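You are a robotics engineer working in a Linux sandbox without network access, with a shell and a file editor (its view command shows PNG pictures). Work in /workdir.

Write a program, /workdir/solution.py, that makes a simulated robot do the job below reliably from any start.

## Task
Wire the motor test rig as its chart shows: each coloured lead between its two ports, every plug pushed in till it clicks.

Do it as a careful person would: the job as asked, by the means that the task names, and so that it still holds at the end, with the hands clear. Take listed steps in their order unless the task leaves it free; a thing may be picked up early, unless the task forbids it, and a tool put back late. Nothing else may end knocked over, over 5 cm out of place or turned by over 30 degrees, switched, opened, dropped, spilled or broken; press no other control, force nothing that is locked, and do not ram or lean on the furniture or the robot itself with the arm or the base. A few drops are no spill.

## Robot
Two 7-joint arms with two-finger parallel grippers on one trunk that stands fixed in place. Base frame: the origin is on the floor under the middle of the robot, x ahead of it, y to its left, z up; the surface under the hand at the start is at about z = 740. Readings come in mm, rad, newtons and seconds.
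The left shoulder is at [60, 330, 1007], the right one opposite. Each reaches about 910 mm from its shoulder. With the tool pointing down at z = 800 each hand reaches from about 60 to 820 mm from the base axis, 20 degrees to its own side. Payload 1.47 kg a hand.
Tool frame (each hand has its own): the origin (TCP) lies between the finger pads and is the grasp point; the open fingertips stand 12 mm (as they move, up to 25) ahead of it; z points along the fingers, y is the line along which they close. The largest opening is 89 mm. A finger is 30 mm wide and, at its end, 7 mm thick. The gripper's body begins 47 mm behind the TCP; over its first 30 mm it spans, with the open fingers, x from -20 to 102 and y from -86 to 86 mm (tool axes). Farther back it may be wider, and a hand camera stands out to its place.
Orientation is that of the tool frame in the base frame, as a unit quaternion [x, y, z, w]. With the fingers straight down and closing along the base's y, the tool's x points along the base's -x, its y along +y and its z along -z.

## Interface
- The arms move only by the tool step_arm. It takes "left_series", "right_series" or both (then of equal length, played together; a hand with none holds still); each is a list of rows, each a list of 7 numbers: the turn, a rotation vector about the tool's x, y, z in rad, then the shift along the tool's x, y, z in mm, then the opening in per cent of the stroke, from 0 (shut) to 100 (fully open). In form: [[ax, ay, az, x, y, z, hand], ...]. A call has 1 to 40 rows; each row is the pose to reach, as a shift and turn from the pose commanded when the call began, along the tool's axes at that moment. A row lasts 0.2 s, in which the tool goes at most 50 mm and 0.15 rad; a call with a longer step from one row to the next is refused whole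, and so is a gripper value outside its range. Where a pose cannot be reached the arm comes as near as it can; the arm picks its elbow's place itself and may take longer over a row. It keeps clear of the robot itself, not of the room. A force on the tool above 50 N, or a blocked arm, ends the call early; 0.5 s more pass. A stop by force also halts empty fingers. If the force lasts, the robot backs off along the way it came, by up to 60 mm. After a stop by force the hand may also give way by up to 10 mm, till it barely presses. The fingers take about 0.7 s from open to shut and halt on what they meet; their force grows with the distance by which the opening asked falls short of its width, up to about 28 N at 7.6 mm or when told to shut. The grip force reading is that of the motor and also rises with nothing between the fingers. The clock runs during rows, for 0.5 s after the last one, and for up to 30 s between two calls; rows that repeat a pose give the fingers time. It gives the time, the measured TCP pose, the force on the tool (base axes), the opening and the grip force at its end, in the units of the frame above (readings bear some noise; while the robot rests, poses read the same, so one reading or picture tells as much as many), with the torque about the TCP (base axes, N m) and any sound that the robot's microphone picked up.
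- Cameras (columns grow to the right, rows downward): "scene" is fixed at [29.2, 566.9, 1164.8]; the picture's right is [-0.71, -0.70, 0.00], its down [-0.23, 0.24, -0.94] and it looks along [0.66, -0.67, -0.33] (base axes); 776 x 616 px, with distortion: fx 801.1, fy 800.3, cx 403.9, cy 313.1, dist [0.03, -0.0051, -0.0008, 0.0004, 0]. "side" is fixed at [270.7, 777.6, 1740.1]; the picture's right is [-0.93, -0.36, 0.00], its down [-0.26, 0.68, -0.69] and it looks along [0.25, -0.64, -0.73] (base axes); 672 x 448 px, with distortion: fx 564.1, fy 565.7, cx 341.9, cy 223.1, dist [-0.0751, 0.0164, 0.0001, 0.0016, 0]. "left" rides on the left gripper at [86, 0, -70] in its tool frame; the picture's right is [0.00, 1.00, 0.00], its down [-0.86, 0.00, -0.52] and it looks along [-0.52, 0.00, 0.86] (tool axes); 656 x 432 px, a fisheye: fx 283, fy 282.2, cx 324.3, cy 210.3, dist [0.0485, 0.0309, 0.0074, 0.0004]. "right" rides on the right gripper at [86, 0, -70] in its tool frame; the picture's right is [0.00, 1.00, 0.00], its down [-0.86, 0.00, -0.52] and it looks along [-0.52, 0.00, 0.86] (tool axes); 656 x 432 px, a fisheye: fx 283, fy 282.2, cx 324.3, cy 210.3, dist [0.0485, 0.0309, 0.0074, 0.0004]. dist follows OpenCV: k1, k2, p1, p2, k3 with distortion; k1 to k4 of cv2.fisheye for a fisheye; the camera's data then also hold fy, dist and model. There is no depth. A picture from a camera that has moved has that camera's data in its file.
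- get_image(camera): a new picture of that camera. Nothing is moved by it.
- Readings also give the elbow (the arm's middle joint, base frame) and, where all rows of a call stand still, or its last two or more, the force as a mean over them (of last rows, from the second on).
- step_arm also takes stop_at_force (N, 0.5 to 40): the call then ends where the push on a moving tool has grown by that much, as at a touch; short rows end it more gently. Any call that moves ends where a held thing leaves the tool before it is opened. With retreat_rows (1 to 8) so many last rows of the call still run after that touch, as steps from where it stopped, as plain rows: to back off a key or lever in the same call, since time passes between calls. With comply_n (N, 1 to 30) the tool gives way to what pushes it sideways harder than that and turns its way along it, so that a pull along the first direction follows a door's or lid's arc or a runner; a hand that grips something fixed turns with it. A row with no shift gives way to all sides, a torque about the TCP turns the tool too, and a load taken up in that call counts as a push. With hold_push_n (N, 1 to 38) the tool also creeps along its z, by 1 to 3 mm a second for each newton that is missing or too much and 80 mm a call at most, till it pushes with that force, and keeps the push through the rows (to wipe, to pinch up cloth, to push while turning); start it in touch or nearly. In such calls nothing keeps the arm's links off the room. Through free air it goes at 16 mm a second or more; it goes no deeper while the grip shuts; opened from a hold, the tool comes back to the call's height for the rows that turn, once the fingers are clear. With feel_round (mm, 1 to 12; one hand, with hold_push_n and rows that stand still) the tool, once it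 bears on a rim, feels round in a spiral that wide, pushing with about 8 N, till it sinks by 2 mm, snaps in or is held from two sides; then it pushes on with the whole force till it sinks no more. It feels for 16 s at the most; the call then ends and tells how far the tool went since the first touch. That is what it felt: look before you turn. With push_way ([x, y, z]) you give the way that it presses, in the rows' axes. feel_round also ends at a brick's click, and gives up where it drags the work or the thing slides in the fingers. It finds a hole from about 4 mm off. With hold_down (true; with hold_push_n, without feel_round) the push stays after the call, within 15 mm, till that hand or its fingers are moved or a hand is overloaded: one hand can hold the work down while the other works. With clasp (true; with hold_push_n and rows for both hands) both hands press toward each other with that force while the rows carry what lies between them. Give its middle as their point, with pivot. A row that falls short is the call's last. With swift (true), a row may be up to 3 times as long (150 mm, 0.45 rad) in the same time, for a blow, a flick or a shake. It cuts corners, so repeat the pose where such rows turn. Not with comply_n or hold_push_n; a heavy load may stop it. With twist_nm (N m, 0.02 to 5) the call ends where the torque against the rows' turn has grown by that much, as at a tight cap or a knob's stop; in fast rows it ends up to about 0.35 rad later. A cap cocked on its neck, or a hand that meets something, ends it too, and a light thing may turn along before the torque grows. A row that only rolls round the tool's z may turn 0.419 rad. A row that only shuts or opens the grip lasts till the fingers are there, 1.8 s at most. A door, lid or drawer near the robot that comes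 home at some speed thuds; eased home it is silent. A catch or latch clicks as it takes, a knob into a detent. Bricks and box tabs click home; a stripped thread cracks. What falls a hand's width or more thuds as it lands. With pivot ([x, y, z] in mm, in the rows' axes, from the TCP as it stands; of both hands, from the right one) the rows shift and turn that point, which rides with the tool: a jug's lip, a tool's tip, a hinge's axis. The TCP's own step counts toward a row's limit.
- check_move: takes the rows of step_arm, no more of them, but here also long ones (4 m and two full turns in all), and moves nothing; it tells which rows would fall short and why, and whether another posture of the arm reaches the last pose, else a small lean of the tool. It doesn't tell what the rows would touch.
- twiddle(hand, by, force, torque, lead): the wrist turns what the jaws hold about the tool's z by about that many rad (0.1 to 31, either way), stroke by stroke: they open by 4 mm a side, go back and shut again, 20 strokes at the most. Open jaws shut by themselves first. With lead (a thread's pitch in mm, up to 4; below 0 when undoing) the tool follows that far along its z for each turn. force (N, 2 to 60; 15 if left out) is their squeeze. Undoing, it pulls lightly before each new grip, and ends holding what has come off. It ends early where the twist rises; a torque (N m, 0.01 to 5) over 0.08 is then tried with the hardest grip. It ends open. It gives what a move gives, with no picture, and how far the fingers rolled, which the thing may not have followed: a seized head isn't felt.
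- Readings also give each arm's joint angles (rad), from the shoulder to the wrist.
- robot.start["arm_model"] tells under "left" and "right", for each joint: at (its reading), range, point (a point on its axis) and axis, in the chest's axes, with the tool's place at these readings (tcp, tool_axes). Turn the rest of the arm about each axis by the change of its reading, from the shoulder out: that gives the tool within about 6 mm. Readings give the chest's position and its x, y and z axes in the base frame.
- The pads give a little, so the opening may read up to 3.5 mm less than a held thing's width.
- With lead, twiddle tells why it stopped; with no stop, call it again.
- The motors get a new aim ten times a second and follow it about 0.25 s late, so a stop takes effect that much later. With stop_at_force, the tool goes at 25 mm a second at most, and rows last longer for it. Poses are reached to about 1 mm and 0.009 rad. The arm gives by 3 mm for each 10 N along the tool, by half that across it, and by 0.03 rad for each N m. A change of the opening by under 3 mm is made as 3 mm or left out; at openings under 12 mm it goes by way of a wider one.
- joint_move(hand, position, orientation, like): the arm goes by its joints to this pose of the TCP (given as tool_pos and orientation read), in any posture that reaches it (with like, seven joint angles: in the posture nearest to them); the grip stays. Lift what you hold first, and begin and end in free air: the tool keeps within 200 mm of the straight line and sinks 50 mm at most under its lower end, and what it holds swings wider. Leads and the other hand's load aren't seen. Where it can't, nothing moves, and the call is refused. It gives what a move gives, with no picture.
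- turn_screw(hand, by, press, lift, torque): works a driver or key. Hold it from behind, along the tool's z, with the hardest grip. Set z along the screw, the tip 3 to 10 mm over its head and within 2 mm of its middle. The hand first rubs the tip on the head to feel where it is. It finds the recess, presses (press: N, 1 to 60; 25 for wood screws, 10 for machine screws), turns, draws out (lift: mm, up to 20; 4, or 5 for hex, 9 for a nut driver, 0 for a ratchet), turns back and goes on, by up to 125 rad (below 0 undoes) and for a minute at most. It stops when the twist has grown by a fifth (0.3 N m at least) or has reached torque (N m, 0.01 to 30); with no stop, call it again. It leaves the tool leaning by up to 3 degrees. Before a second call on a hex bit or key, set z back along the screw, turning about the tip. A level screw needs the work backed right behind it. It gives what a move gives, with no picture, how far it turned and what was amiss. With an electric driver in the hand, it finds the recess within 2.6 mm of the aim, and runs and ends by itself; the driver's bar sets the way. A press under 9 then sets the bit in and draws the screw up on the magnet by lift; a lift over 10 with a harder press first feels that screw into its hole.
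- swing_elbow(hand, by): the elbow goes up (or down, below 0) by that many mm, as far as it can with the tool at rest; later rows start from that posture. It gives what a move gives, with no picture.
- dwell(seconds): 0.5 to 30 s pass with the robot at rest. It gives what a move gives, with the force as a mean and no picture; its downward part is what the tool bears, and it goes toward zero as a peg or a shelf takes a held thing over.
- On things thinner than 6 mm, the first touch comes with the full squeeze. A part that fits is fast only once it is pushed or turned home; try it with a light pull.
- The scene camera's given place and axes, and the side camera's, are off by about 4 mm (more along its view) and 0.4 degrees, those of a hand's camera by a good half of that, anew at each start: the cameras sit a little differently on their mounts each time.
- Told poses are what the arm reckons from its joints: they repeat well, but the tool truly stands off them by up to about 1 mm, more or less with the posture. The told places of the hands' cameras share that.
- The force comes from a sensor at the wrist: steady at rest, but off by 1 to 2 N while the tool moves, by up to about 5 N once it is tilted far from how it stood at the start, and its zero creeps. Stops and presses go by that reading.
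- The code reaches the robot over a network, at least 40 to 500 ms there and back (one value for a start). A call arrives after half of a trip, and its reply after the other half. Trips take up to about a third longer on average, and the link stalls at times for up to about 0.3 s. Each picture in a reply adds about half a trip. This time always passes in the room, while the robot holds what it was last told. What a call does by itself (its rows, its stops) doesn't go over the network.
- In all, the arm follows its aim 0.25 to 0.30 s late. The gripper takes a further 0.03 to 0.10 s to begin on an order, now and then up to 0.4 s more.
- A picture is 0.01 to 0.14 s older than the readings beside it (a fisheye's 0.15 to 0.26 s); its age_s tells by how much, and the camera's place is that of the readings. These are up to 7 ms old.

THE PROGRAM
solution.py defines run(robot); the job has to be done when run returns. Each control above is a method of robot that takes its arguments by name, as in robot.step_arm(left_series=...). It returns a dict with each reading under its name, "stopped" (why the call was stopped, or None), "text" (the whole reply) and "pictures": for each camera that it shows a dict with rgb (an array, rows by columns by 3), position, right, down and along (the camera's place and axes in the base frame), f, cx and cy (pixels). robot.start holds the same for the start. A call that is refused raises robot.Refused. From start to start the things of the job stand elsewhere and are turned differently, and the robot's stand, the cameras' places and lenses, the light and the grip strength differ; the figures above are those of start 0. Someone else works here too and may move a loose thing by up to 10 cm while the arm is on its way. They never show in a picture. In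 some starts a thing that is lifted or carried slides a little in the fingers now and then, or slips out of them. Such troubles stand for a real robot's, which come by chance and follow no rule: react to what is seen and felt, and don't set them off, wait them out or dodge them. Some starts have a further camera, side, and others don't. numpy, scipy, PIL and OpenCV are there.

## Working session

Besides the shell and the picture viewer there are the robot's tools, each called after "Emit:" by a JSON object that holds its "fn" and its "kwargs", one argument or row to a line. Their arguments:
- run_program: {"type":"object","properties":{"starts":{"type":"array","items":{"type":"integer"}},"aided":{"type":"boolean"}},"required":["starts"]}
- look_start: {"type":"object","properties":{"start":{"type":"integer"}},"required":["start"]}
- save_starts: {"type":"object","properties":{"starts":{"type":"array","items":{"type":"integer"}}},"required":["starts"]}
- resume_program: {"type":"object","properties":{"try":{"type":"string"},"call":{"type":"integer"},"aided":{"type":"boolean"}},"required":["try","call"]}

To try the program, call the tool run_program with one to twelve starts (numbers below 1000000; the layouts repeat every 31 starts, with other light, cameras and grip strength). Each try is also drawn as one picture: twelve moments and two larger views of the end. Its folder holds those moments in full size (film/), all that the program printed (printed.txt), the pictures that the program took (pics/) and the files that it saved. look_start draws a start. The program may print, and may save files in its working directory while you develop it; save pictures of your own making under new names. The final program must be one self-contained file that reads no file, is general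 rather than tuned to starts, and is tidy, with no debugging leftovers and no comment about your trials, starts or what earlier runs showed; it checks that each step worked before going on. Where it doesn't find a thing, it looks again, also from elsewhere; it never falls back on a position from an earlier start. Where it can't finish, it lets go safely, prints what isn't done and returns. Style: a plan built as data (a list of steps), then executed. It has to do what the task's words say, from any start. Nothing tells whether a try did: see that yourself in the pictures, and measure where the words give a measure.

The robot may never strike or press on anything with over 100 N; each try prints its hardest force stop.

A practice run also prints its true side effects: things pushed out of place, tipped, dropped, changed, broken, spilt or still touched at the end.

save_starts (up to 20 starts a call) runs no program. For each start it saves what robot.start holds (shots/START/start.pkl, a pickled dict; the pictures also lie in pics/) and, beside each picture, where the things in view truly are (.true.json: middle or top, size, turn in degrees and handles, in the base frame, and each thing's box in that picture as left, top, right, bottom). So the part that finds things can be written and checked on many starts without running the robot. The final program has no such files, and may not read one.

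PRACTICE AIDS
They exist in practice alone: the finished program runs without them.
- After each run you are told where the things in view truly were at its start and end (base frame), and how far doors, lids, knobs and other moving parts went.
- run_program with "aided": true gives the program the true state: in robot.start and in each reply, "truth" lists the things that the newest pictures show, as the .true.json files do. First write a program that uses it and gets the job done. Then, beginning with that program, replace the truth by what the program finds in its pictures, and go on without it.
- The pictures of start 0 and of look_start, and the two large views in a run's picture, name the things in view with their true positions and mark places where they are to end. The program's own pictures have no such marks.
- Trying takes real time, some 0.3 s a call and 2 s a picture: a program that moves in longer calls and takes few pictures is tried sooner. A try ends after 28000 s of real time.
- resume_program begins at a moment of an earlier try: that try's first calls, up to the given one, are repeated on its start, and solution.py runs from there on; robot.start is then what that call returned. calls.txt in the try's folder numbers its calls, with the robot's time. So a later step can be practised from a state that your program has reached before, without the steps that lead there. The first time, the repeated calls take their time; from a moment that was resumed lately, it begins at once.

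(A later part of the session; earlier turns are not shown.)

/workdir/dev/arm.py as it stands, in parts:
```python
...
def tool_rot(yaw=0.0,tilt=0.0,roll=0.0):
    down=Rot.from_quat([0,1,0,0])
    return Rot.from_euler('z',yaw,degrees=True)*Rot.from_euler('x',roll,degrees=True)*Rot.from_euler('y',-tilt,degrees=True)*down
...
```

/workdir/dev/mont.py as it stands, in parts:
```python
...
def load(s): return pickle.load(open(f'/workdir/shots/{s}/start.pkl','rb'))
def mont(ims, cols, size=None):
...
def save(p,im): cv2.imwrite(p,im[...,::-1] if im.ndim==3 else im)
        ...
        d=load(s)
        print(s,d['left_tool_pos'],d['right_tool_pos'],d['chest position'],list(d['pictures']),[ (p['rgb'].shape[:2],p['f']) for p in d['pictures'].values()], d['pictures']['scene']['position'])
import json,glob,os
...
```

```bash
cd /workdir; mkdir -p src; cat > src/00_head.py <<'E'
"""Wire the motor test rig as its chart shows.

Lengths are in mm and angles in degrees unless a name says otherwise; places are in the base frame.
"""
import itertools
import time
from dataclasses import dataclass

import cv2
import numpy as np
from scipy import ndimage, optimize
from scipy.spatial.transform import Rotation

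# ---------------------------------------------------------------- what the things look like
COLOURS = ("yellow", "red", "black", "white", "blue")
TABLE = 740.0
UP = np.array([0.0, 0.0, 1.0])

# A plug, along its axis from the middle of its coloured body.
BODY_RADIUS, BODY_HALF = 6.0, 14.0
BOOT_RADIUS, BOOT_END = 4.0, -24.0
PIN_LENGTH = {"yellow": 14.0, "blue": 14.0, "red": 9.5, "black": 9.5, "white": 9.5}
PIN_RADIUS = {"yellow": 1.75, "blue": 1.75, "red": 2.75, "black": 2.75, "white": 2.75}
LYING = TABLE + BODY_RADIUS

# The rig, from its leftmost port: depth into the boxes, distance to the right, height above the ports.
PORT_NAMES = ("stop box OUT", "speed controller STOP", "speed controller POWER", "speed controller MOTOR",
              "supply MAIN", "supply AUX", "test motor DRIVE", "test motor SENSOR",
              "rev counter PULSE", "rev counter POWER")
PORT_ALONG = np.array([0.0, 67, 111, 155, 214, 258, 317, 361, 420, 464])
PORT_RADIUS = np.array([2.0, 2, 3, 3, 3, 3, 3, 2, 2, 3])
PORT_HEIGHT = 38.0
BOXES = ((-30, 30, "yellow"), (45, 177, None), (192, 280, "black"), (295, 383, "blue"), (398, 486, "white"))
WALL_ALONG = 695.0

# The hand, in its tool frame.
STROKE = 88.8
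FINGER_HALF, FINGER_THICK = 15.0, 7.0
FINGER_EDGES = (((15, 45.5, 12.1), (15, 49.5, 12.1), (0, 0, 1)), ((12, 45.0, 12), (-12, 45.0, 12), (0, -1, 0)),
                ((-15, 45.3, 8), (-15, 45.3, -20), (0, -1, 0)), ((15, 53.3, 5), (15, 53.3, -12), (0, 1, 0)))


def unit(v):
    return v / np.linalg.norm(v, axis=-1, keepdims=True)


def ramp(x, low, high):
    return np.clip((x - low) / (high - low), 0.0, 1.0)


def wrap(angle):
    return (angle + 180.0) % 360.0 - 180.0


def heading(yaw):
    """The level unit vector at this yaw, and the one to its left."""
    c, s = np.cos(np.radians(yaw)), np.sin(np.radians(yaw))
    return np.array([c, s, 0.0]), np.array([-s, c, 0.0])


def grid(*axes):
    return np.stack(np.meshgrid(*axes, indexing="ij"), -1).reshape(-1, len(axes)).astype(float)


def span(low, high, step):
    return np.arange(low, high + step / 2, step)


def climb(score, start, steps):
    """The nearest maximum of a score."""
    start = np.asarray(start, float)
    simplex = np.vstack([start, start + np.diag(steps)])
    return optimize.minimize(lambda x: -score(x), start, method="Nelder-Mead",
                             options=dict(initial_simplex=simplex, xatol=0.03, fatol=1e-4)).x


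def tip_ahead(opening):
    """How far the fingertips stand ahead of the TCP at this opening."""
    return 25.4 - 13.4 * (max(opening - 10.0, 0.0) / (STROKE - 10.0)) ** 2.5


E
cat > src/10_view.py <<'E'
# ---------------------------------------------------------------- pictures
class Lens:
    """A hand's fisheye camera; it turns points in the camera's axes into pixels and back."""

    def __init__(self, picture):
        self.focal = np.array([picture["f"], picture["fy"]])
        self.centre = np.array([picture["cx"], picture["cy"]])
        self.dist = np.asarray(picture["dist"], float)
        rows, columns = picture["rgb"].shape[:2]
        plane = (np.stack(np.meshgrid(np.arange(columns), np.arange(rows)), -1) - self.centre) / self.focal
        radius = np.maximum(np.linalg.norm(plane, axis=-1), 1e-9)
        angles = np.linspace(0.0, 1.5, 600)
        angle = np.interp(radius, self._bend(angles), angles)
        self.rays = np.dstack([plane * (np.sin(angle) / radius)[..., None], np.cos(angle)])
        self.field = angle < 1.06

    def _bend(self, angle):
        return angle * np.polyval(np.r_[self.dist[::-1], 1.0], angle * angle)

    def pixels(self, points):
        radius = np.maximum(np.hypot(points[..., 0], points[..., 1]), 1e-9)
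        bent = self._bend(np.minimum(np.arctan2(radius, points[..., 2]), 1.5))
        return points[..., :2] * (bent / radius)[..., None] * self.focal + self.centre


def lookup(image, pixels):
    """Interpolated values of a picture at any array of pixels; 0 outside it."""
    flat = pixels.reshape(-1, 2).astype(np.float32)
    padded = np.pad(flat, ((0, -len(flat) % 1024), (0, 0))).reshape(-1, 1024, 2)
    values = cv2.remap(image, padded, None, cv2.INTER_LINEAR)
    return values.reshape((-1,) + image.shape[2:])[:len(flat)].reshape(pixels.shape[:-1] + image.shape[2:])


def picture_axes(picture):
    return np.array([picture["right"], picture["down"], picture["along"]], float)


class HandCamera:
    """The camera on a hand, with its place on the mount."""

    def __init__(self, picture, tool_pos, tool_rot):
        self.lens = Lens(picture)
        self.axes = tool_rot.inv().apply(picture_axes(picture))
        self.told = tool_rot.inv().apply(picture["position"] - tool_pos)
        self.place = self.told.copy()

    def pixels(self, tool_points, place=None):
        return self.lens.pixels((tool_points - (self.place if place is None else place)) @ self.axes.T)

    def calibrate(self, pictures):
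        """Find the camera's place on the hand from the outline of the open fingers."""
        grey = np.mean([picture["rgb"][..., 1] for picture in pictures], axis=0).astype(np.float32)
        grey = np.log(cv2.GaussianBlur(grey, (0, 0), 1.0) + 5.0)
        points, normals = [], []
        for (first, last, normal), side in itertools.product(FINGER_EDGES, (1, -1)):
            points.append(np.linspace(first, last, 12) * (1, side, 1))
            normals.append(np.tile(np.multiply(normal, (0.7, 0.7 * side, 0.7)), (12, 1)))
        points, normals = np.vstack(points), np.vstack(normals)

        def contrast(place):
            outside = lookup(grey, self.pixels(points + normals, place))
            return np.clip(outside - lookup(grey, self.pixels(points - normals, place)), -0.3, 0.6).mean(-1)

        places = self.told + grid(span(-8, 8, 1), span(-7, 7, 1), span(-8, 8, 1))
        self.place = climb(contrast, places[contrast(places[:, None]).argmax()], (0.5, 0.5, 0.5))

    def unhidden(self, opening):
        """The pixels that the hand itself does not cover."""
        half, tip = opening / 2, tip_ahead(opening)
        parts = [grid((-17, 17), (half - 1, half + 10), (tip + 1.5, tip - 45)),
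                 grid((-14, 14), (half - 1, half + 22), (tip - 29, tip - 60)),
                 np.vstack([grid((-14, 16), (half - 1, half + 24), (tip - 38, tip - 60)),
                            grid((-14, 16), (4, 38 + 0.55 * half), (-47, -60))])]
        hidden = np.zeros(self.lens.field.shape, np.uint8)
        for part, side in itertools.product(parts, (1, -1)):
            outline = np.round(self.pixels(part * (1, side, 1))).astype(np.int32)
            cv2.fillConvexPoly(hidden, cv2.convexHull(outline), 1)
        hidden[int(self.pixels(np.array([32.0, 0.0, -41.0]))[1]):] = 1
        return self.lens.field & (cv2.dilate(hidden, np.ones((3, 3), np.uint8)) == 0)


class View:
    """One picture of a hand's camera, sorted into the table and the five colours of the leads."""

    def __init__(self, camera, picture, opening):
        self.lens = camera.lens
        self.axes = picture_axes(picture)
        self.tool_axes = self.axes.T @ camera.axes
        self.tool_pos = picture["position"] - self.tool_axes @ camera.told
        self.origin = self.tool_pos + self.tool_axes @ camera.place
        self.seen = camera.unhidden(opening).astype(np.float32)
        self.rgb = picture["rgb"].astype(np.float32)
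        self.grey = np.log(cv2.GaussianBlur(self.rgb.mean(-1), (0, 0), 0.5) + 6.0)
        self._sort_colours()

    def _sort_colours(self):
        logs = np.log(cv2.GaussianBlur(self.rgb, (0, 0), 0.8) + 4.0)
        light, red, blue = logs.mean(-1), logs[..., 0] - logs[..., 1], logs[..., 2] - logs[..., 1]
        rays = self.lens.rays[::4, ::4] @ self.axes
        ground = self.origin + rays * ((TABLE - self.origin[2]) / np.minimum(rays[..., 2], -1e-3))[..., None]
        bench = (self.seen[::4, ::4] > 0) & (ground[..., 0] > 250) & (ground[..., 0] < 690) & (abs(ground[..., 1]) < 450)
        red = red - np.median(red[::4, ::4][bench])
        blue = blue - np.median(blue[::4, ::4][bench])
        green = ((abs(red) < 0.15) & (abs(blue) < 0.15)) * self.seen
        green = cv2.erode(green, np.ones((3, 3), np.uint8))

        def around(image):
            small = cv2.resize(image, None, fx=0.125, fy=0.125, interpolation=cv2.INTER_AREA)
            small = cv2.GaussianBlur(small, (0, 0), 3.0) + 0.02 * cv2.GaussianBlur(small, (0, 0), 15.0)
            return cv2.resize(small, image.shape[::-1])

        weight = around(green) + 1e-9
        self.light, self.red, self.blue = light, red, blue = [c - around(c * green) / weight for c in (light, red, blue)]
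        maps = {"yellow": ramp(-blue, 0.25, 0.75),
                "red": ramp(red + 0.6 * np.minimum(blue, 0), 0.65, 1.1),
                "blue": ramp(blue - red, 0.3, 0.7)}
        vivid = cv2.dilate(np.maximum.reduce(list(maps.values())), np.ones((3, 3), np.uint8))
        tinge = 0.8 * red + 0.6 * np.minimum(blue, 0.2)
        maps["white"] = ramp(light + 0.5 * np.minimum(tinge, 0.4), 0.3, 0.75) * ramp(tinge, 0.05, 0.2) * (1 - vivid)
        maps["black"] = ramp(tinge - 0.4 * light, 0.22, 0.48) * ramp(tinge, 0.04, 0.16) * ramp(-light, -0.15, 0.1) * (1 - vivid)
        maps["thing"] = np.maximum(np.maximum.reduce(list(maps.values())), ramp(tinge, 0.15, 0.3))
        self.maps = {name: (image * self.seen).astype(np.float32) for name, image in maps.items()}

    def pixels(self, points):
        return self.lens.pixels((points - self.origin) @ self.axes.T)


def colours_at(views, points, names):
    """How much of each colour the views show at these points, and how many of the views see them."""
    totals, count = {name: 0.0 for name in names}, 0.0
    for view in views:
        pixels = view.pixels(points)
        count = count + lookup(view.seen, pixels)
        for name in names:
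            totals[name] = totals[name] + lookup(view.maps[name], pixels)
    return {name: total / np.maximum(count, 0.5) for name, total in totals.items()}, count


E
cat > src/20_rig.py <<'E'
# ---------------------------------------------------------------- the rig and its chart
@dataclass
class Rig:
    """The place of the leftmost port, and the yaw of the way into the ports."""
    origin: np.ndarray
    yaw: float

    def point(self, depth=0.0, along=0.0, height=0.0):
        inward, left = heading(self.yaw)
        return (self.origin + np.multiply.outer(depth, inward) - np.multiply.outer(along, left)
                + np.multiply.outer(height, UP))

    def local(self, points):
        inward, left = heading(self.yaw)
        return (points - self.origin) @ np.array([inward, -left, UP]).T

    def port(self, index):
        return self.point(along=PORT_ALONG[index])


def find_boxes(views):
    """The rig's rough place from the colours of its boxes, or None."""
    marks = []
    for first, last, colour in BOXES:
        for along in np.linspace(first + 6, last - 6, 4):
            marks += [((0, along, -32), "thing", 1), ((-9, along, -PORT_HEIGHT), "thing", -1)]
            if colour:
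                marks += [((0, along, height), colour, 1) for height in (-8, 8)]
        if colour:
            marks += [((0, along, height), colour, -1) for along in (first - 7, last + 7) for height in (-8, 8)]
    local, signs = np.array([m[0] for m in marks], float), np.array([m[2] for m in marks])
    names = np.array([m[1] for m in marks])

    def match(places, yaw):
        points = Rig(np.array([0.0, 0.0, TABLE + PORT_HEIGHT]), yaw).point(*local.T) + places[:, None]
        found, _ = colours_at(views, points, set(names))
        return sum((found[name] * signs)[:, names == name].sum(1) for name in found) / (signs > 0).sum()

    places = grid(span(600, 800, 5), span(0, 380, 5), [0])
    score, place, yaw = max(((s.max(), places[s.argmax()], yaw) for yaw in span(-9, 9, 3) for s in [match(places, yaw)]),
                            key=lambda found: found[0])
    x, y, yaw = climb(lambda p: match(np.array([[p[0], p[1], 0.0]]), p[2])[0], (place[0], place[1], yaw), (3, 3, 1))
    return Rig(np.array([x, y, TABLE + PORT_HEIGHT]), yaw) if score > 0.3 else None


def hole_contrast(views, rig, shifts, ports=slice(None)):
    """How much darker the ports' holes are than their rims, for each shift of the rig and each port."""
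    turn = np.radians(span(0, 330, 30))
    total, count = 0.0, 0.0
    for view in views:
        grey = []
        for radii in (PORT_RADIUS[ports, None] + 0.8, PORT_RADIUS[ports, None] * 0.45):
            ring = rig.point(0.0, PORT_ALONG[ports, None] + radii * np.cos(turn), radii * np.sin(turn))
            grey.append(lookup(view.grey, view.pixels(ring + shifts[:, None, None])))
        middle = rig.point(along=PORT_ALONG[ports])
        weight = (lookup(view.seen, view.pixels(middle + shifts[:, None])) > 0.99) * (
            200.0 / np.linalg.norm(middle - view.origin, axis=-1)) ** 4
        step = np.clip(grey[0] - grey[1].mean(-1, keepdims=True), -0.5, 0.8)
        total, count = total + weight * (step.mean(-1) - 0.5 * step.std(-1)), count + weight
    return total / np.maximum(count, 0.3)


def find_ports(views, rough):
    """The rig's exact place from the holes of its ports, or None."""
    middle = PORT_ALONG[-1] / 2

    def turned(yaw):
        return Rig(rough.point(along=middle) + middle * heading(yaw)[1], yaw)

    shifts = grid(span(-10, 10, 1), span(-8, 8, 1), [0])
    _, shift, yaw = max(((s.max(), shifts[s.argmax()], yaw) for yaw in rough.yaw + span(-2, 2, 0.4)
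                         for s in [hole_contrast(views, turned(yaw), shifts).sum(1)]), key=lambda found: found[0])
    best = climb(lambda p: hole_contrast(views, turned(p[3]), p[None, :3]).sum(), (*shift, yaw), (0.7, 0.7, 0.7, 0.2))
    rig = Rig(turned(best[3]).origin + best[:3], best[3])
    holes = hole_contrast(views, rig, np.zeros((1, 3)))[0]
    print("  holes", holes.round(2), rig)  # DEV
    return rig if (holes > 0.05).sum() >= 5 else None


E
cat > src/30_plug.py <<'E'
# ---------------------------------------------------------------- plugs
@dataclass
class Plug:
    """A plug: the middle of its body, the yaw of its pin and how well the pictures bear it out."""
    colour: str
    place: np.ndarray
    yaw: float
    match: float = 0.0

    def point(self, ahead=0.0, left=0.0, up=0.0):
        forward, sideways = heading(self.yaw)
        return (self.place + np.multiply.outer(ahead, forward) + np.multiply.outer(left, sideways)
                + np.multiply.outer(up, UP))

    def __str__(self):
        return "%s plug at (%.0f, %.0f, %.0f), yaw %.0f" % (self.colour, *self.place, self.yaw) + " m%.2f" % self.match


def outline(origin, rays, place, axis, colour, blur):
    """How much of each ray meets a plug's body, boot and pin, and how far along the axis it passes."""
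    cosine = rays @ axis
    sine = np.sqrt(np.maximum(1 - cosine ** 2, 1e-6))
    offset = origin - place
    across = abs(rays @ np.cross(offset, axis)) / sine
    along = (offset @ axis - cosine * (rays @ offset)) / sine ** 2

    def cylinder(radius, first, last):
        reach = np.sqrt(np.maximum(radius ** 2 - across ** 2, 0.0)) * abs(cosine) / sine
        depth = np.minimum(radius - across, np.minimum(along + reach - first, last - along + reach) * sine)
        return ramp(depth, -blur, blur)

    body = cylinder(BODY_RADIUS, -BODY_HALF, BODY_HALF)
    boot = cylinder(BOOT_RADIUS, BOOT_END, -BODY_HALF)
    pin = cylinder(PIN_RADIUS[colour], BODY_HALF, BODY_HALF + PIN_LENGTH[colour])
    boot, pin = np.where(cosine > 0, boot, boot * (1 - body)), np.where(cosine > 0, pin * (1 - body), pin)
    return body * (1 - boot) * (1 - pin), boot, pin, along, across


def plug_match(views, plug):
    """A function that tells how well a plug of this colour near this place agrees with the views (1 at best)."""
    patches = []
    for view in views:
        rays = view.lens.rays @ view.axes
        way = plug.place - view.origin
        distance = np.linalg.norm(way)
        near = (rays @ (way / distance) > np.cos(34.0 / distance)) & (view.seen > 0)
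        if near.sum() > 0.5 * np.pi * (34.0 / distance * view.lens.focal[0]) ** 2:
            own, black = view.maps[plug.colour][near], view.maps["black"][near]
            other = np.maximum.reduce([view.maps[name][near] for name in COLOURS if name not in (plug.colour, "black")])
            patches.append((view.origin, rays[near], own, black, other, 1.2 * distance / view.lens.focal[0]))

    def match(place, axis):
        gain = size = 1e-6
        for origin, rays, own, black, other, blur in patches:
            body, boot, pin, along, across = outline(origin, rays, place, axis, plug.colour, blur)
            rim = (ramp(across, 10.0, 9.0) * ramp(along, BOOT_END - 1, BOOT_END + 2) * ramp(along, 32.0, 30.0)
                   * (1 - body - boot - pin))
            gain += (body * (2 * own + 0.7 * other - 1) + boot * (2 * black + 0.7 * other - 1) - rim * own).sum()
            if plug.colour == "black":
                gain -= (pin * own).sum() * 0.3
            else:
                gain -= ((boot + pin) * own).sum()
            size += (body + boot).sum()
        return gain / size

    return match


def fit_plug(views, guess, free_height=False):
    match = plug_match(views, guess)
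    if free_height:
        best = climb(lambda p: match(p[:3], heading(p[3])[0]), (*guess.place, guess.yaw), (1.5, 1.5, 1.5, 4))
    else:
        x, y, yaw = climb(lambda p: match(np.array([p[0], p[1], guess.place[2]]), heading(p[2])[0]),
                          (*guess.place[:2], guess.yaw), (1.5, 1.5, 4))
        best = np.array([x, y, guess.place[2], yaw])
    return Plug(guess.colour, best[:3], wrap(best[3]), match(best[:3], heading(best[3])[0]))


def find_plugs(views, rig, colour, near=None):
    """The plugs of this colour that lie on the table, the surest first."""
    low, high = ((250, -480), (720, 400)) if near is None else (near[:2] - 45, near[:2] + 45)
    xs, ys = span(low[0], high[0], 1.5), span(low[1], high[1], 1.5)
    points = grid(xs, ys, [LYING])
    local = rig.local(points)
    ground = (local[:, 0] < -8) | (local[:, 1] < -50) | (local[:, 1] > PORT_ALONG[-1] + 45)
    found, _ = colours_at(views, points, [colour])
    plan = (found[colour] * ground).reshape(len(xs), len(ys)).astype(np.float32)
    thick = cv2.GaussianBlur(cv2.erode(cv2.GaussianBlur(plan, (0, 0), 0.8), np.ones((3, 3), np.uint8)), (0, 0), 3.0)
    peaks = np.argwhere((thick == ndimage.maximum_filter(thick, 13)) & (thick > 0.25))
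    peaks = sorted(peaks, key=lambda peak: -thick[tuple(peak)])[:8]

    body, flanks = grid(span(-11, 11, 3.7), (-3.5, 0, 3.5)), grid(span(-10, 10, 5), (-10, 10))
    boot, waist, front = grid((-21, -18), (-1.5, 1.5)), grid((-23, -20), (-7.5, 7.5)), grid((20, 24, 33, 37), (-4, 0, 4))
    cord = grid((-29, -33, -37), [0])
    marks = np.vstack([body, flanks, boot, waist, front, cord])
    own = np.concatenate([np.full(len(part), weight / len(part)) for part, weight in (
        (body, 1.0), (flanks, -0.5), (boot, 0.0 if colour == "black" else -0.3), (waist, -0.3), (front, -0.6), (cord, 0.3))])
    dark = np.concatenate([np.zeros(len(body) + len(flanks)), np.full(len(boot), 0.3 / len(boot)),
                           np.zeros(len(waist) + len(front) + len(cord))])
    plugs = []
    for row, column in peaks:
        places = grid(xs[row] + span(-8, 8, 2), ys[column] + span(-8, 8, 2), [LYING])
        yaws = span(0, 352, 8)
        offsets = np.array([Plug(colour, np.zeros(3), yaw).point(*marks.T) for yaw in yaws])
        found, _ = colours_at(views, places[:, None, None] + offsets, {colour, "black"})
        score = found[colour] @ own + found["black"] @ dark
        place, yaw = np.unravel_index(score.argmax(), score.shape)
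        if score.max() > 0.4:
            plug = fit_plug(views, Plug(colour, places[place], yaws[yaw]))
            plug.coarse = score.max()  # DEV
            plugs.append(plug)
    kept = []
    for plug in sorted(plugs, key=lambda plug: -plug.match):
        if plug.match > 0.0 and not any(overlap(plug, other) for other in kept):
            kept.append(plug)
    return kept


def overlap(one, other):
    marks = span(-12, 12, 4)
    return np.linalg.norm(one.point(marks)[:, None] - other.point(marks), axis=-1).min() < 7.0


E
cat > dev/build.py <<'E'
import glob,sys
txt=''.join(open(f).read() for f in sorted(glob.glob('/workdir/src/*.py')))
open('/workdir/dev/lib.py','w').write(txt)
if len(sys.argv)>1:
    if sys.argv[1]=='final':
        txt=''.join(l for l in txt.splitlines(True) if not l.rstrip().endswith('# DEV'))
    elif sys.argv[1]!='dev': txt+=open(sys.argv[1]).read()
    open('/workdir/solution.py','w').write(txt)
E
cat > dev/t1.py <<'E'
import sys; sys.path.insert(0,'/workdir/dev')
from mont import *; from lib import *
def start_views(s):
    d=load(s); V=[]
    for cam in ['left','right']:
        p=d['pictures'][cam]; c=HandCamera(p,np.array(d[cam+'_tool_pos']),Rotation.from_quat(d[cam+'_orientation'])); c.calibrate([p])
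        V.append(View(c,p,88.8))
    return V
PAL={'yellow':(255,220,0),'red':(255,0,0),'black':(255,0,255),'white':(255,255,255),'blue':(0,120,255)}
def paint(v):
    im=np.dstack([v.maps['thing']*70]*3)+(1-v.seen)[...,None]*np.array([0,50,0])
    for k,c in PAL.items(): im=np.maximum(im,v.maps[k][...,None]*np.array(c))
    return im.astype(np.uint8)
if __name__=='__main__':
  ims=[]
  for s in map(int,sys.argv[1:]):
    t=time.time(); V=start_views(s); t1=time.time(); rig=find_boxes(V); t2=time.time()
    T={}
    for cam in ['left','right','scene','side']:
        for th in json.load(open(f'/workdir/shots/{s}/pics/000_{cam}.true.json'))['things']:
            if 'plug' in th['name']: T[(th['name'],tuple(th['centre']))]=th
    out=[]
    for col in COLOURS:
        for k,p in enumerate(find_plugs(V,rig,col)):
            mid=p.point((PIN_LENGTH[col]-10)/2)
            th=min((v for v in T.values() if col in v['name']),key=lambda v:np.linalg.norm(mid-v['centre']))
            e=np.linalg.norm(mid-th['centre']); out.append(f"{col[:3]} {e:.0f}/{wrap(p.yaw-th['yaw']-90):.0f} m{p.match:.2f}")
    print(s,rig.origin.round(1),round(rig.yaw,1),'%.1f %.1f %.1f'%(t1-t,t2-t1,time.time()-t2),' | '.join(out))
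    if len(ims)<6: ims+=[np.where(v.seen[...,None]>0,paint(v),v.rgb.astype(np.uint8)) for v in V]
  save('/workdir/view/s.png',mont(ims,2))
E
python3 dev/build.py; python3 dev/t1.py 0 14 21 1 2 6 8 11 17 19 23 24 28
```

```text
0 [711.  207.3 778. ] -0.6 0.3 0.4 1.6 yel 2/-1 m0.08 | yel 2/-4 m0.05 | red 1/3 m0.27 | red 1/2 m0.26 | bla 1/-3 m0.33 | bla 1/-1 m0.33 | whi 0/2 m0.27 | whi 0/2 m0.26 | blu 2/1 m0.30 | blu 2/3 m0.25
14 [709.6 205.5 778. ] -0.5 0.2 0.4 1.0 yel 3/4 m0.04 | yel 3/-2 m0.03 | red 3/1 m0.24 | red 4/2 m0.22 | bla 3/-1 m0.31 | bla 2/-1 m0.27 | whi 0/2 m0.28 | whi 1/4 m0.21 | blu 3/-1 m0.08 | blu 4/2 m0.03
21 [710.  204.9 778. ] -0.3 0.2 0.3 1.3 red 4/5 m0.16 | red 3/5 m0.13 | bla 3/-1 m0.17 | bla 2/-0 m0.14 | whi 2/0 m0.29 | whi 4/-1 m0.18 | blu 3/1 m0.10 | blu 4/1 m0.09
1 [705.6 205.2 778. ] 0.2 0.2 0.3 1.3 yel 3/-2 m0.10 | yel 3/0 m0.10 | red 4/3 m0.10 | red 4/1 m0.05 | bla 2/2 m0.22 | bla 1/-1 m0.16 | whi 1/0 m0.32 | whi 1/1 m0.24
2 [707.4 204.1 778. ] -0.3 0.2 0.4 1.4 yel 8/-177 m0.23 | red 8/1 m0.19 | red 9/1 m0.15 | bla 4/-1 m0.39 | bla 4/-2 m0.28 | whi 3/5 m0.19 | whi 4/3 m0.15 | blu 5/3 m0.04 | blu 6/9 m0.02
6 [711.8 207.5 778. ] -0.6 0.2 0.3 0.8 yel 3/1 m0.02 | red 4/1 m0.26 | red 5/2 m0.26 | bla 2/-5 m0.21 | bla 2/0 m0.15 | whi 1/3 m0.24 | whi 1/2 m0.24 | blu 1/6 m0.05 | blu 1/6 m0.02
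8 [711.8 206.5 778. ] -0.6 0.2 0.3 1.4 yel 3/-0 m0.11 | yel 3/-4 m0.07 | red 3/4 m0.29 | red 4/1 m0.28 | bla 2/-3 m0.26 | bla 2/-2 m0.20 | whi 2/6 m0.29 | whi 1/6 m0.26 | blu 3/0 m0.27 | blu 2/-0 m0.26
11 [708.8 107.1 778. ] 0.7 0.2 0.3 1.3 yel 2/-2 m0.19 | yel 1/2 m0.17 | red 2/1 m0.22 | red 2/0 m0.19 | bla 1/1 m0.39 | bla 1/1 m0.38 | bla 604/23 m0.30 | bla 640/-114 m0.21 | bla 636/114 m0.20 | whi 2/2 m0.38 | whi 2/1 m0.37 | blu 1/1 m0.30 | blu 1/-0 m0.27
17 [705.9 203.6 778. ] -0.2 0.2 0.3 1.2 yel 5/3 m0.01 | red 5/3 m0.17 | red 6/4 m0.10 | bla 3/-2 m0.40 | bla 2/-3 m0.40 | whi 1/3 m0.14 | whi 1/-0 m0.13 | blu 3/1 m0.12 | blu 4/2 m0.07
19 [710.2 209.5 778. ] -0.7 0.2 0.4 1.0 yel 4/-11 m0.08 | yel 4/-6 m0.07 | red 6/-3 m0.07 | red 5/-4 m0.06 | bla 3/-0 m0.35 | bla 2/1 m0.31 | whi 3/5 m0.17 | whi 2/0 m0.08 | blu 3/2 m0.31 | blu 3/2 m0.28
23 [712.6 205.5 778. ] -1.1 0.2 0.3 1.1 yel 4/5 m0.02 | yel 2/-3 m0.02 | red 4/0 m0.31 | red 4/2 m0.29 | bla 3/179 m0.50 | bla 2/-179 m0.41 | whi 2/3 m0.33 | whi 2/3 m0.32 | blu 3/-178 m0.19 | blu 3/-178 m0.08
24 [711.4 209.5 778. ] -0.7 0.2 0.3 1.2 yel 3/4 m0.04 | red 4/-2 m0.17 | red 4/-2 m0.16 | bla 1/0 m0.32 | bla 1/-1 m0.21 | whi 1/7 m0.23 | whi 1/2 m0.19 | blu 1/6 m0.05 | blu 2/0 m0.03
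28 [708.8 207.7 778. ] -0.3 0.2 0.4 1.1 yel 3/-5 m0.18 | yel 3/-3 m0.12 | red 5/0 m0.27 | red 5/0 m0.25 | bla 2/0 m0.32 | bla 1/-1 m0.28 | whi 2/3 m0.36 | whi 2/-0 m0.32 | blu 3/3 m0.07 | blu 2/2 m0.04
```

View /workdir/view/s.png

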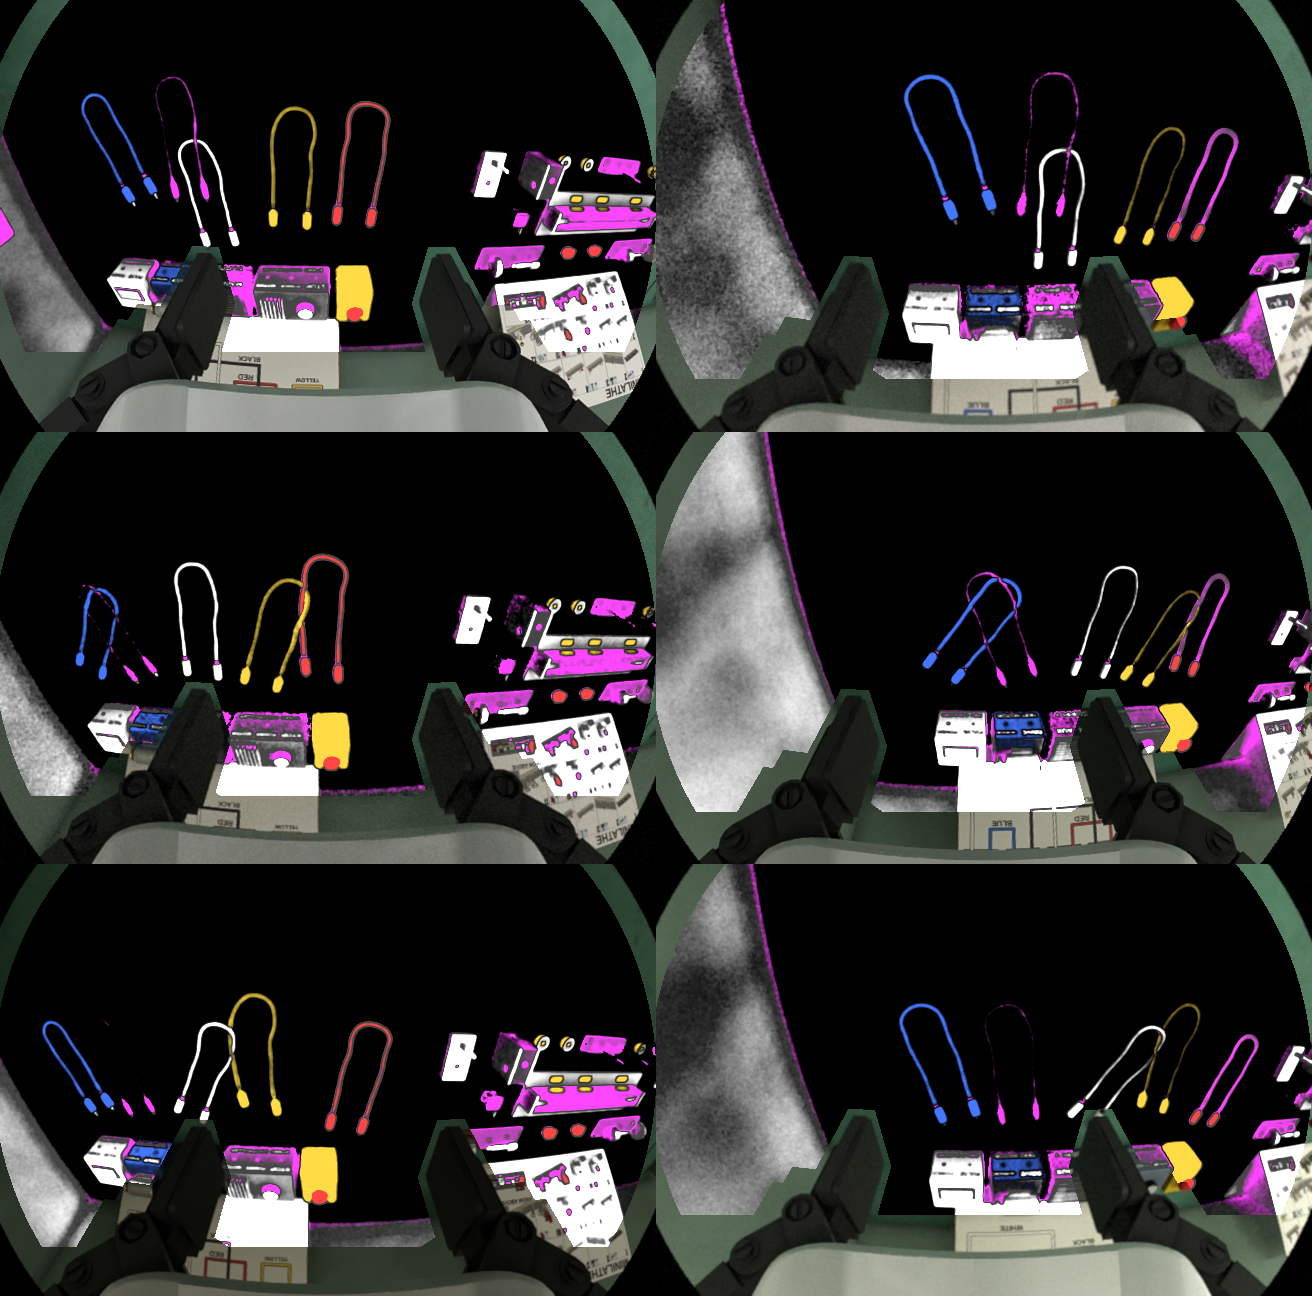

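```bash
cd /workdir; python3 - <<'E'
import re
p='src/10_view.py'; s=open(p).read()
a=s.index("        logs = np.log(cv2.GaussianBlur(self.rgb, (0, 0), 0.8) + 4.0)"); b=s.index("    def pixels(self, points):\n        return self.lens.pixels((points - self.origin)")
s=s[:a]+'''        """Colours are judged against the green of the table round them, which takes out light and colour cast."""
        smooth = cv2.GaussianBlur(self.rgb, (0, 0), 0.7) + 4.0
        logs = np.log(cv2.GaussianBlur(smooth, (0, 0), 0.8))
        tint = logs[..., ::2] - logs[..., 1:2]
        rays = self.lens.rays[::4, ::4] @ self.axes
        ground = self.origin + rays * ((TABLE - self.origin[2]) / np.minimum(rays[..., 2], -1e-3))[..., None]
        bench = (self.seen[::4, ::4] > 0) & (ground[..., 0] > 250) & (ground[..., 0] < 690) & (abs(ground[..., 1]) < 450)
        tint = tint - np.median(tint[::4, ::4][bench], axis=0)
        table = cv2.erode((abs(tint).max(-1) < 0.15) * self.seen, np.ones((3, 3), np.uint8))

        def around(image):
            small = cv2.resize(image, None, fx=0.125, fy=0.125, interpolation=cv2.INTER_AREA)
            small = cv2.GaussianBlur(small, (0, 0), 3.0) + 0.02 * cv2.GaussianBlur(small, (0, 0), 15.0)
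            return cv2.resize(small, image.shape[1::-1]) + 1e-9

        self.ratio = smooth * around(table)[..., None] / around(smooth * table[..., None])
        red, green, blue = np.moveaxis(self.ratio, -1, 0)
        redness, blueness = np.log(red / green), np.log(blue / green)
        yellowish = ramp(-blueness, 0.1, 0.3)
        reddish = ramp(redness, 0.55, 0.8) * ramp(blueness + 0.4 * redness, -0.1, 0.2)
        bluish = ramp(blueness - redness, 0.1, 0.3)
        greyish = (1 - yellowish) * (1 - reddish) * (1 - bluish)
        tinge = np.log(cv2.GaussianBlur(0.75 * red + 0.25 * blue, (0, 0), 0.7) / cv2.GaussianBlur(green, (0, 0), 0.7))
        maps = {"yellow": ramp((red + green) / 2 - blue, 0.2, 1.1) * yellowish * (1 - reddish),
                "red": ramp(red - green, 0.3, 1.3) * reddish,
                "blue": ramp(blue - red, 0.2, 0.9) * bluish,
                "white": ramp(green + np.minimum(tinge, 0.3), 1.25, 1.95) * ramp(tinge, 0.08, 0.2) * greyish,
                "black": (ramp(1 - green + np.minimum(tinge, 0.3), 0.22, 0.6) * ramp(tinge, 0.03, 0.13)
                          * ramp(red, 1.35, 1.05) * greyish)}
        maps["thing"] = np.maximum.reduce([ramp(tinge, 0.12, 0.26), ramp(blueness - redness, 0.2, 0.45), *maps.values()])
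        self.maps = {name: (image * self.seen).astype(np.float32) for name, image in maps.items()}

'''+s[b:]
s=s.replace("(-47, -60))])]","(-44, -48))])]").replace("grid((-14, 16), (half - 1, half + 24), (tip - 38, tip - 60))","grid((-14, 16), (half - 1, half + 24), (tip - 38, tip - 55))").replace("np.array([32.0, 0.0, -41.0])","np.array([30.0, 0.0, -43.0])")
open(p,'w').write(s)
E
cat > src/40_arm.py <<'E'
# ---------------------------------------------------------------- arms
def tool_rotation(yaw=0.0, tilt=0.0, roll=0.0):
    """Fingers down with the camera behind; tilt swings the fingers forward, roll swings them to the left."""
    return Rotation.from_euler("ZXY", [yaw, roll, 180.0 - tilt], degrees=True)


def between(start, end, step=40.0, turn=0.12):
    """Evenly spaced poses on the straight way to the end pose."""
    twist = (start[1].inv() * end[1]).as_rotvec()
    count = int(max(1, np.ceil(np.linalg.norm(end[0] - start[0]) / step), np.ceil(np.linalg.norm(twist) / turn)))
    return [(start[0] + (end[0] - start[0]) * k / count, start[1] * Rotation.from_rotvec(twist * k / count))
            for k in range(1, count + 1)]


class Chain:
    """An arm's joints, to tell beforehand what posture a move leads to and whether that is sound."""

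    def __init__(self, start, side):
        model = start["arm_model"][side]
        self.outward = 1.0 if side == "left" else -1.0
        chest = np.array(start["chest position"])
        self.at, self.limits = np.array(model["at"]), np.array(model["range"])
        self.points, self.axes = np.array(model["point"]) + chest, unit(np.array(model["axis"]))
        self.tcp, self.tool = np.array(model["tcp"]) + chest, np.array(model["tool_axes"]).T
        self.wall = -np.inf

    def frames(self, angles):
        turn, shift, points, axes = np.eye(3), np.zeros(3), [], []
        for point, axis, change in zip(self.points, self.axes, angles - self.at):
            points.append(turn @ point + shift)
            axes.append(turn @ axis)
            turn = turn @ cv2.Rodrigues(axis * change)[0]
            shift = points[-1] - turn @ point
        return turn @ self.tcp + shift, turn @ self.tool, np.array(points), np.array(axes)

    def approach(self, angles, pose, rounds, free=np.ones(7)):
        """The least change of the free joints that reaches a pose, or None."""
        target = pose[1].as_matrix()
        for _ in range(rounds):
            tcp, tool, points, axes = self.frames(angles)
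            error = np.r_[pose[0] - tcp, 200.0 * cv2.Rodrigues(target @ tool.T)[0].ravel()]
            if np.linalg.norm(error) < 0.3:
                return angles
            jacobian = np.r_[np.cross(axes, tcp - points).T, 200.0 * axes.T] * free
            change = jacobian.T @ np.linalg.solve(jacobian @ jacobian.T + 4.0 * np.eye(6), error)
            angles = angles + change * min(1.0, 0.4 / abs(change).max())
        return None

    def bearing(self, pos):
        return np.degrees(np.arctan2(*(pos - self.points[0])[1::-1]))

    def posture(self, pose):
        """The posture with the elbow straight up that reaches a pose, or None if it isn't sound."""
        bearing = self.bearing(pose[0])
        yaw = np.degrees(np.arctan2(*pose[1].apply([-1, 0, 0])[1::-1]))
        wrist = np.radians(wrap(180.0 + self.outward * (yaw - bearing)))
        seed = np.array([-self.outward * np.radians(bearing), 0.4, 0.0, 2.0, 0.0, 0.8, wrist])
        angles = self.approach(seed, pose, 25, np.array([1, 1, 0, 1, 1, 1, 1]))
        if angles is None:
            return None
        angles[6] = np.radians(wrap(np.degrees(angles[6])))
        return angles if self.sound(angles) else None

    def follow(self, angles, poses):
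        """The posture after a row of poses, or None if one on the way isn't sound."""
        for pose in poses:
            angles = self.approach(angles, pose, 8)
            if angles is None or not self.sound(angles, 0.0):
                return None
        return angles

    def sound(self, angles, spare=0.04):
        within = ((angles > self.limits[:, 0] + 0.01 + spare) & (angles < self.limits[:, 1] - 0.01 - spare)).all()
        return within and angles[3] > 0.7 + 2 * spare and angles[5] > 0.15 and self.wall_gap(angles) > 12.0 + 200 * spare

    def wall_gap(self, angles):
        """How far the elbow's housing, the wrist and the hand stay from the wall on the right."""
        tcp, _, points, axes = self.frames(angles)
        return min(points[3, 1] - 75.0 * abs(axes[3, 1]) - 52.0, points[5, 1] - 115.0, tcp[1] - 110.0) - self.wall


class Trouble(Exception):
    """A step that did not work out."""


class Hand:
    """One arm with its gripper and camera."""

    def __init__(self, robot, side):
        self.robot, self.side = robot, side
        self.chain = Chain(robot.start, side)
        self._read(robot.start)
        self.aim = (self.pos, self.rot)
        self.opening = self.width
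        self.camera = HandCamera(robot.start["pictures"][side], self.pos, self.rot)

    def _read(self, reply):
        self.pos = np.array(reply[self.side + "_tool_pos"], float)
        self.rot = Rotation.from_quat(reply[self.side + "_orientation"])
        self.angles = np.array(reply[self.side + "_joint angles"], float)
        self.width = reply[self.side + "_grip_width"]
        self.force = np.array(reply[self.side + "_contact_force"], float)
        self.stopped = reply["stopped"] or ""
        self.heard = str(reply.get("heard", ""))
        odd = {k: v for k, v in reply.items() if k not in self.robot.start and "allow" not in k and "stopped" not in k and "mean" not in k}  # DEV
        print("    t%.0f %s %s y%.0f w%.1f F%s q%s gap%.0f %s %s" % (reply["t"], self.side[0], self.pos, wrap(self.rot.as_euler("ZYX", degrees=True)[0] + 180), self.width, self.force, self.angles[[2, 6]], min(self.chain.wall_gap(self.angles), 999), self.stopped[:80], odd or ""))  # DEV

    def picture(self):
        time.sleep(0.3)
        reply = self.robot.get_image(camera=self.side)
        self.truth = reply.get("truth")  # DEV
        self.shots = getattr(self, "shots", []) + [(reply["pictures"][self.side], self.width, self.truth)]  # DEV
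        return reply["pictures"][self.side]

    def view(self):
        return View(self.camera, self.picture(), self.width)

    def move(self, *poses, opening=None, step=40.0, rest=0, **options):
        """Go along straight lines through the poses; True if nothing stopped the call."""
        self.opening = self.opening if opening is None else opening
        path = [self.aim]
        for pose in poses or [self.aim]:
            path += between(path[-1], pose, step)
        path = path[1:] + path[-1:] * rest
        for first in range(0, len(path), 40):
            back = self.aim[1].inv()
            rows = [[*(back * rot).as_rotvec().tolist(), *back.apply(pos - self.aim[0]).tolist(),
                     float(min(100.0, 100.0 * self.opening / STROKE))] for pos, rot in path[first:first + 40]]
            self._read(self.robot.step_arm(**{self.side + "_series": rows}, **options))
            self.aim = path[first:first + 40][-1]
            if self.stopped or "hold_push_n" in options or np.linalg.norm(self.aim[0] - self.pos) > 6.0:
                self.aim = (self.pos, self.rot)
            if self.stopped:
                return False
        return True

    def fly(self, pose):
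        """Go by the joints, through free air, to a pose with the elbow up."""
        angles = self.chain.posture(pose)
        if angles is None:
            raise Trouble("the %s hand has no sound posture at %s" % (self.side, pose[0].round()))
        self._read(self.robot.joint_move(hand=self.side, position=pose[0].tolist(),
                                         orientation=pose[1].as_quat().tolist(), like=angles.tolist()))
        self.aim = pose
        if self.stopped or np.linalg.norm(pose[0] - self.pos) > 6.0:
            self.aim = (self.pos, self.rot)
            raise Trouble("the %s hand was stopped on its way" % self.side)

    def facing_rig(self, pos, tilt):
        """The pose at this place that looks most nearly straight ahead, or None."""
        for turn in (0, 8, 16, 24, 32):
            pose = (pos, tool_rotation(self.chain.outward * turn, tilt))
            if self.chain.posture(pose) is not None:
                return pose
        return None


E
cat > dev/x1.py <<'E'
import pickle
def dump(hands):
    pickle.dump({h.side:(h.camera.axes,h.camera.told,h.camera.place,h.shots) for h in hands},open('shots.pkl','wb'))
def run(robot):
    np.set_printoptions(precision=2,suppress=True,linewidth=170)
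    L,R=hands=Hand(robot,'left'),Hand(robot,'right')
    for h in hands: h.camera.calibrate([robot.start['pictures'][h.side]]); print(h.camera.place)
    rough=find_boxes([View(h.camera,robot.start['pictures'][h.side],h.width) for h in hands]); print(rough)
    R.chain.wall=rough.point(along=WALL_ALONG)[1]
    parkR=R.facing_rig(np.array([500,R.chain.wall+195,950]),0); parkL=L.facing_rig(np.array([500,330,950.]),0)
    R.fly(parkR)
    for h,al,park in ((L,(50,180),parkL),(R,(284,414),parkR)):
        pics=[]
        for a in al:
            h.fly(h.facing_rig(rough.point(-85,a,95),28)); pics.append(h.picture())
        for a in al[::-1]:
            h.fly(h.facing_rig(rough.point(-130,a,150),-5)); pics.append(h.picture())
        h.camera.calibrate(pics); print(h.camera.place)
        V=[View(h.camera,p,h.width) for p in pics]
        find_ports(V[:2],rough)
        h.V=V
        h.fly(park)
    for c in COLOURS: print([str(p) for p in find_plugs(L.V[2:]+R.V[2:],rough,c)])
    dump(hands)
E
python3 dev/build.py dev/x1.py; python3 dev/t1.py 0 14 21 1 2 | cut -c1-250
```

```text
0 [706.5 203.5 778. ] 0.2 0.3 0.3 1.1 yel 1/-0 m0.15 | yel 0/-1 m0.14 | red 1/7 m0.31 | red 1/7 m0.30 | bla 1/-1 m0.46 | bla 1/-3 m0.45 | bla 445/174 m0.01 | whi 0/2 m0.30 | whi 0/3 m0.29 | blu 2/1 m0.34 | blu 1/3 m0.29
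14 [709.5 205.6 778. ] -0.4 0.2 0.3 0.9 yel 2/-0 m0.09 | yel 2/3 m0.06 | red 3/7 m0.25 | red 3/5 m0.21 | bla 3/-1 m0.46 | bla 2/-1 m0.44 | whi 0/2 m0.30 | whi 1/4 m0.24 | blu 3/-1 m0.11 | blu 3/-0 m0.08
21 [709.2 204.8 778. ] -0.3 0.2 0.3 1.0 yel 2/5 m0.06 | yel 1/4 m0.03 | red 3/10 m0.18 | red 3/9 m0.15 | bla 3/-1 m0.34 | bla 2/-0 m0.30 | whi 2/1 m0.32 | whi 3/0 m0.23 | blu 2/2 m0.15 | blu 3/1 m0.13
1 [705.5 205.4 778. ] 0.2 0.2 0.3 1.1 yel 2/-4 m0.20 | yel 3/-2 m0.17 | red 3/6 m0.14 | red 3/7 m0.13 | bla 2/2 m0.39 | bla 1/-1 m0.34 | whi 1/-0 m0.36 | whi 1/1 m0.30 | blu 1/4 m0.01
2 [705.7 204.8 778. ] -0.2 0.2 0.3 0.9 yel 5/-5 m0.02 | yel 4/-1 m0.01 | red 6/5 m0.15 | red 8/6 m0.11 | bla 4/-0 m0.51 | bla 4/-2 m0.47 | bla 470/-9 m0.02 | whi 3/2 m0.23 | whi 4/4 m0.19 | blu 5/-0 m0.04 | blu 5/5 m0.03
```

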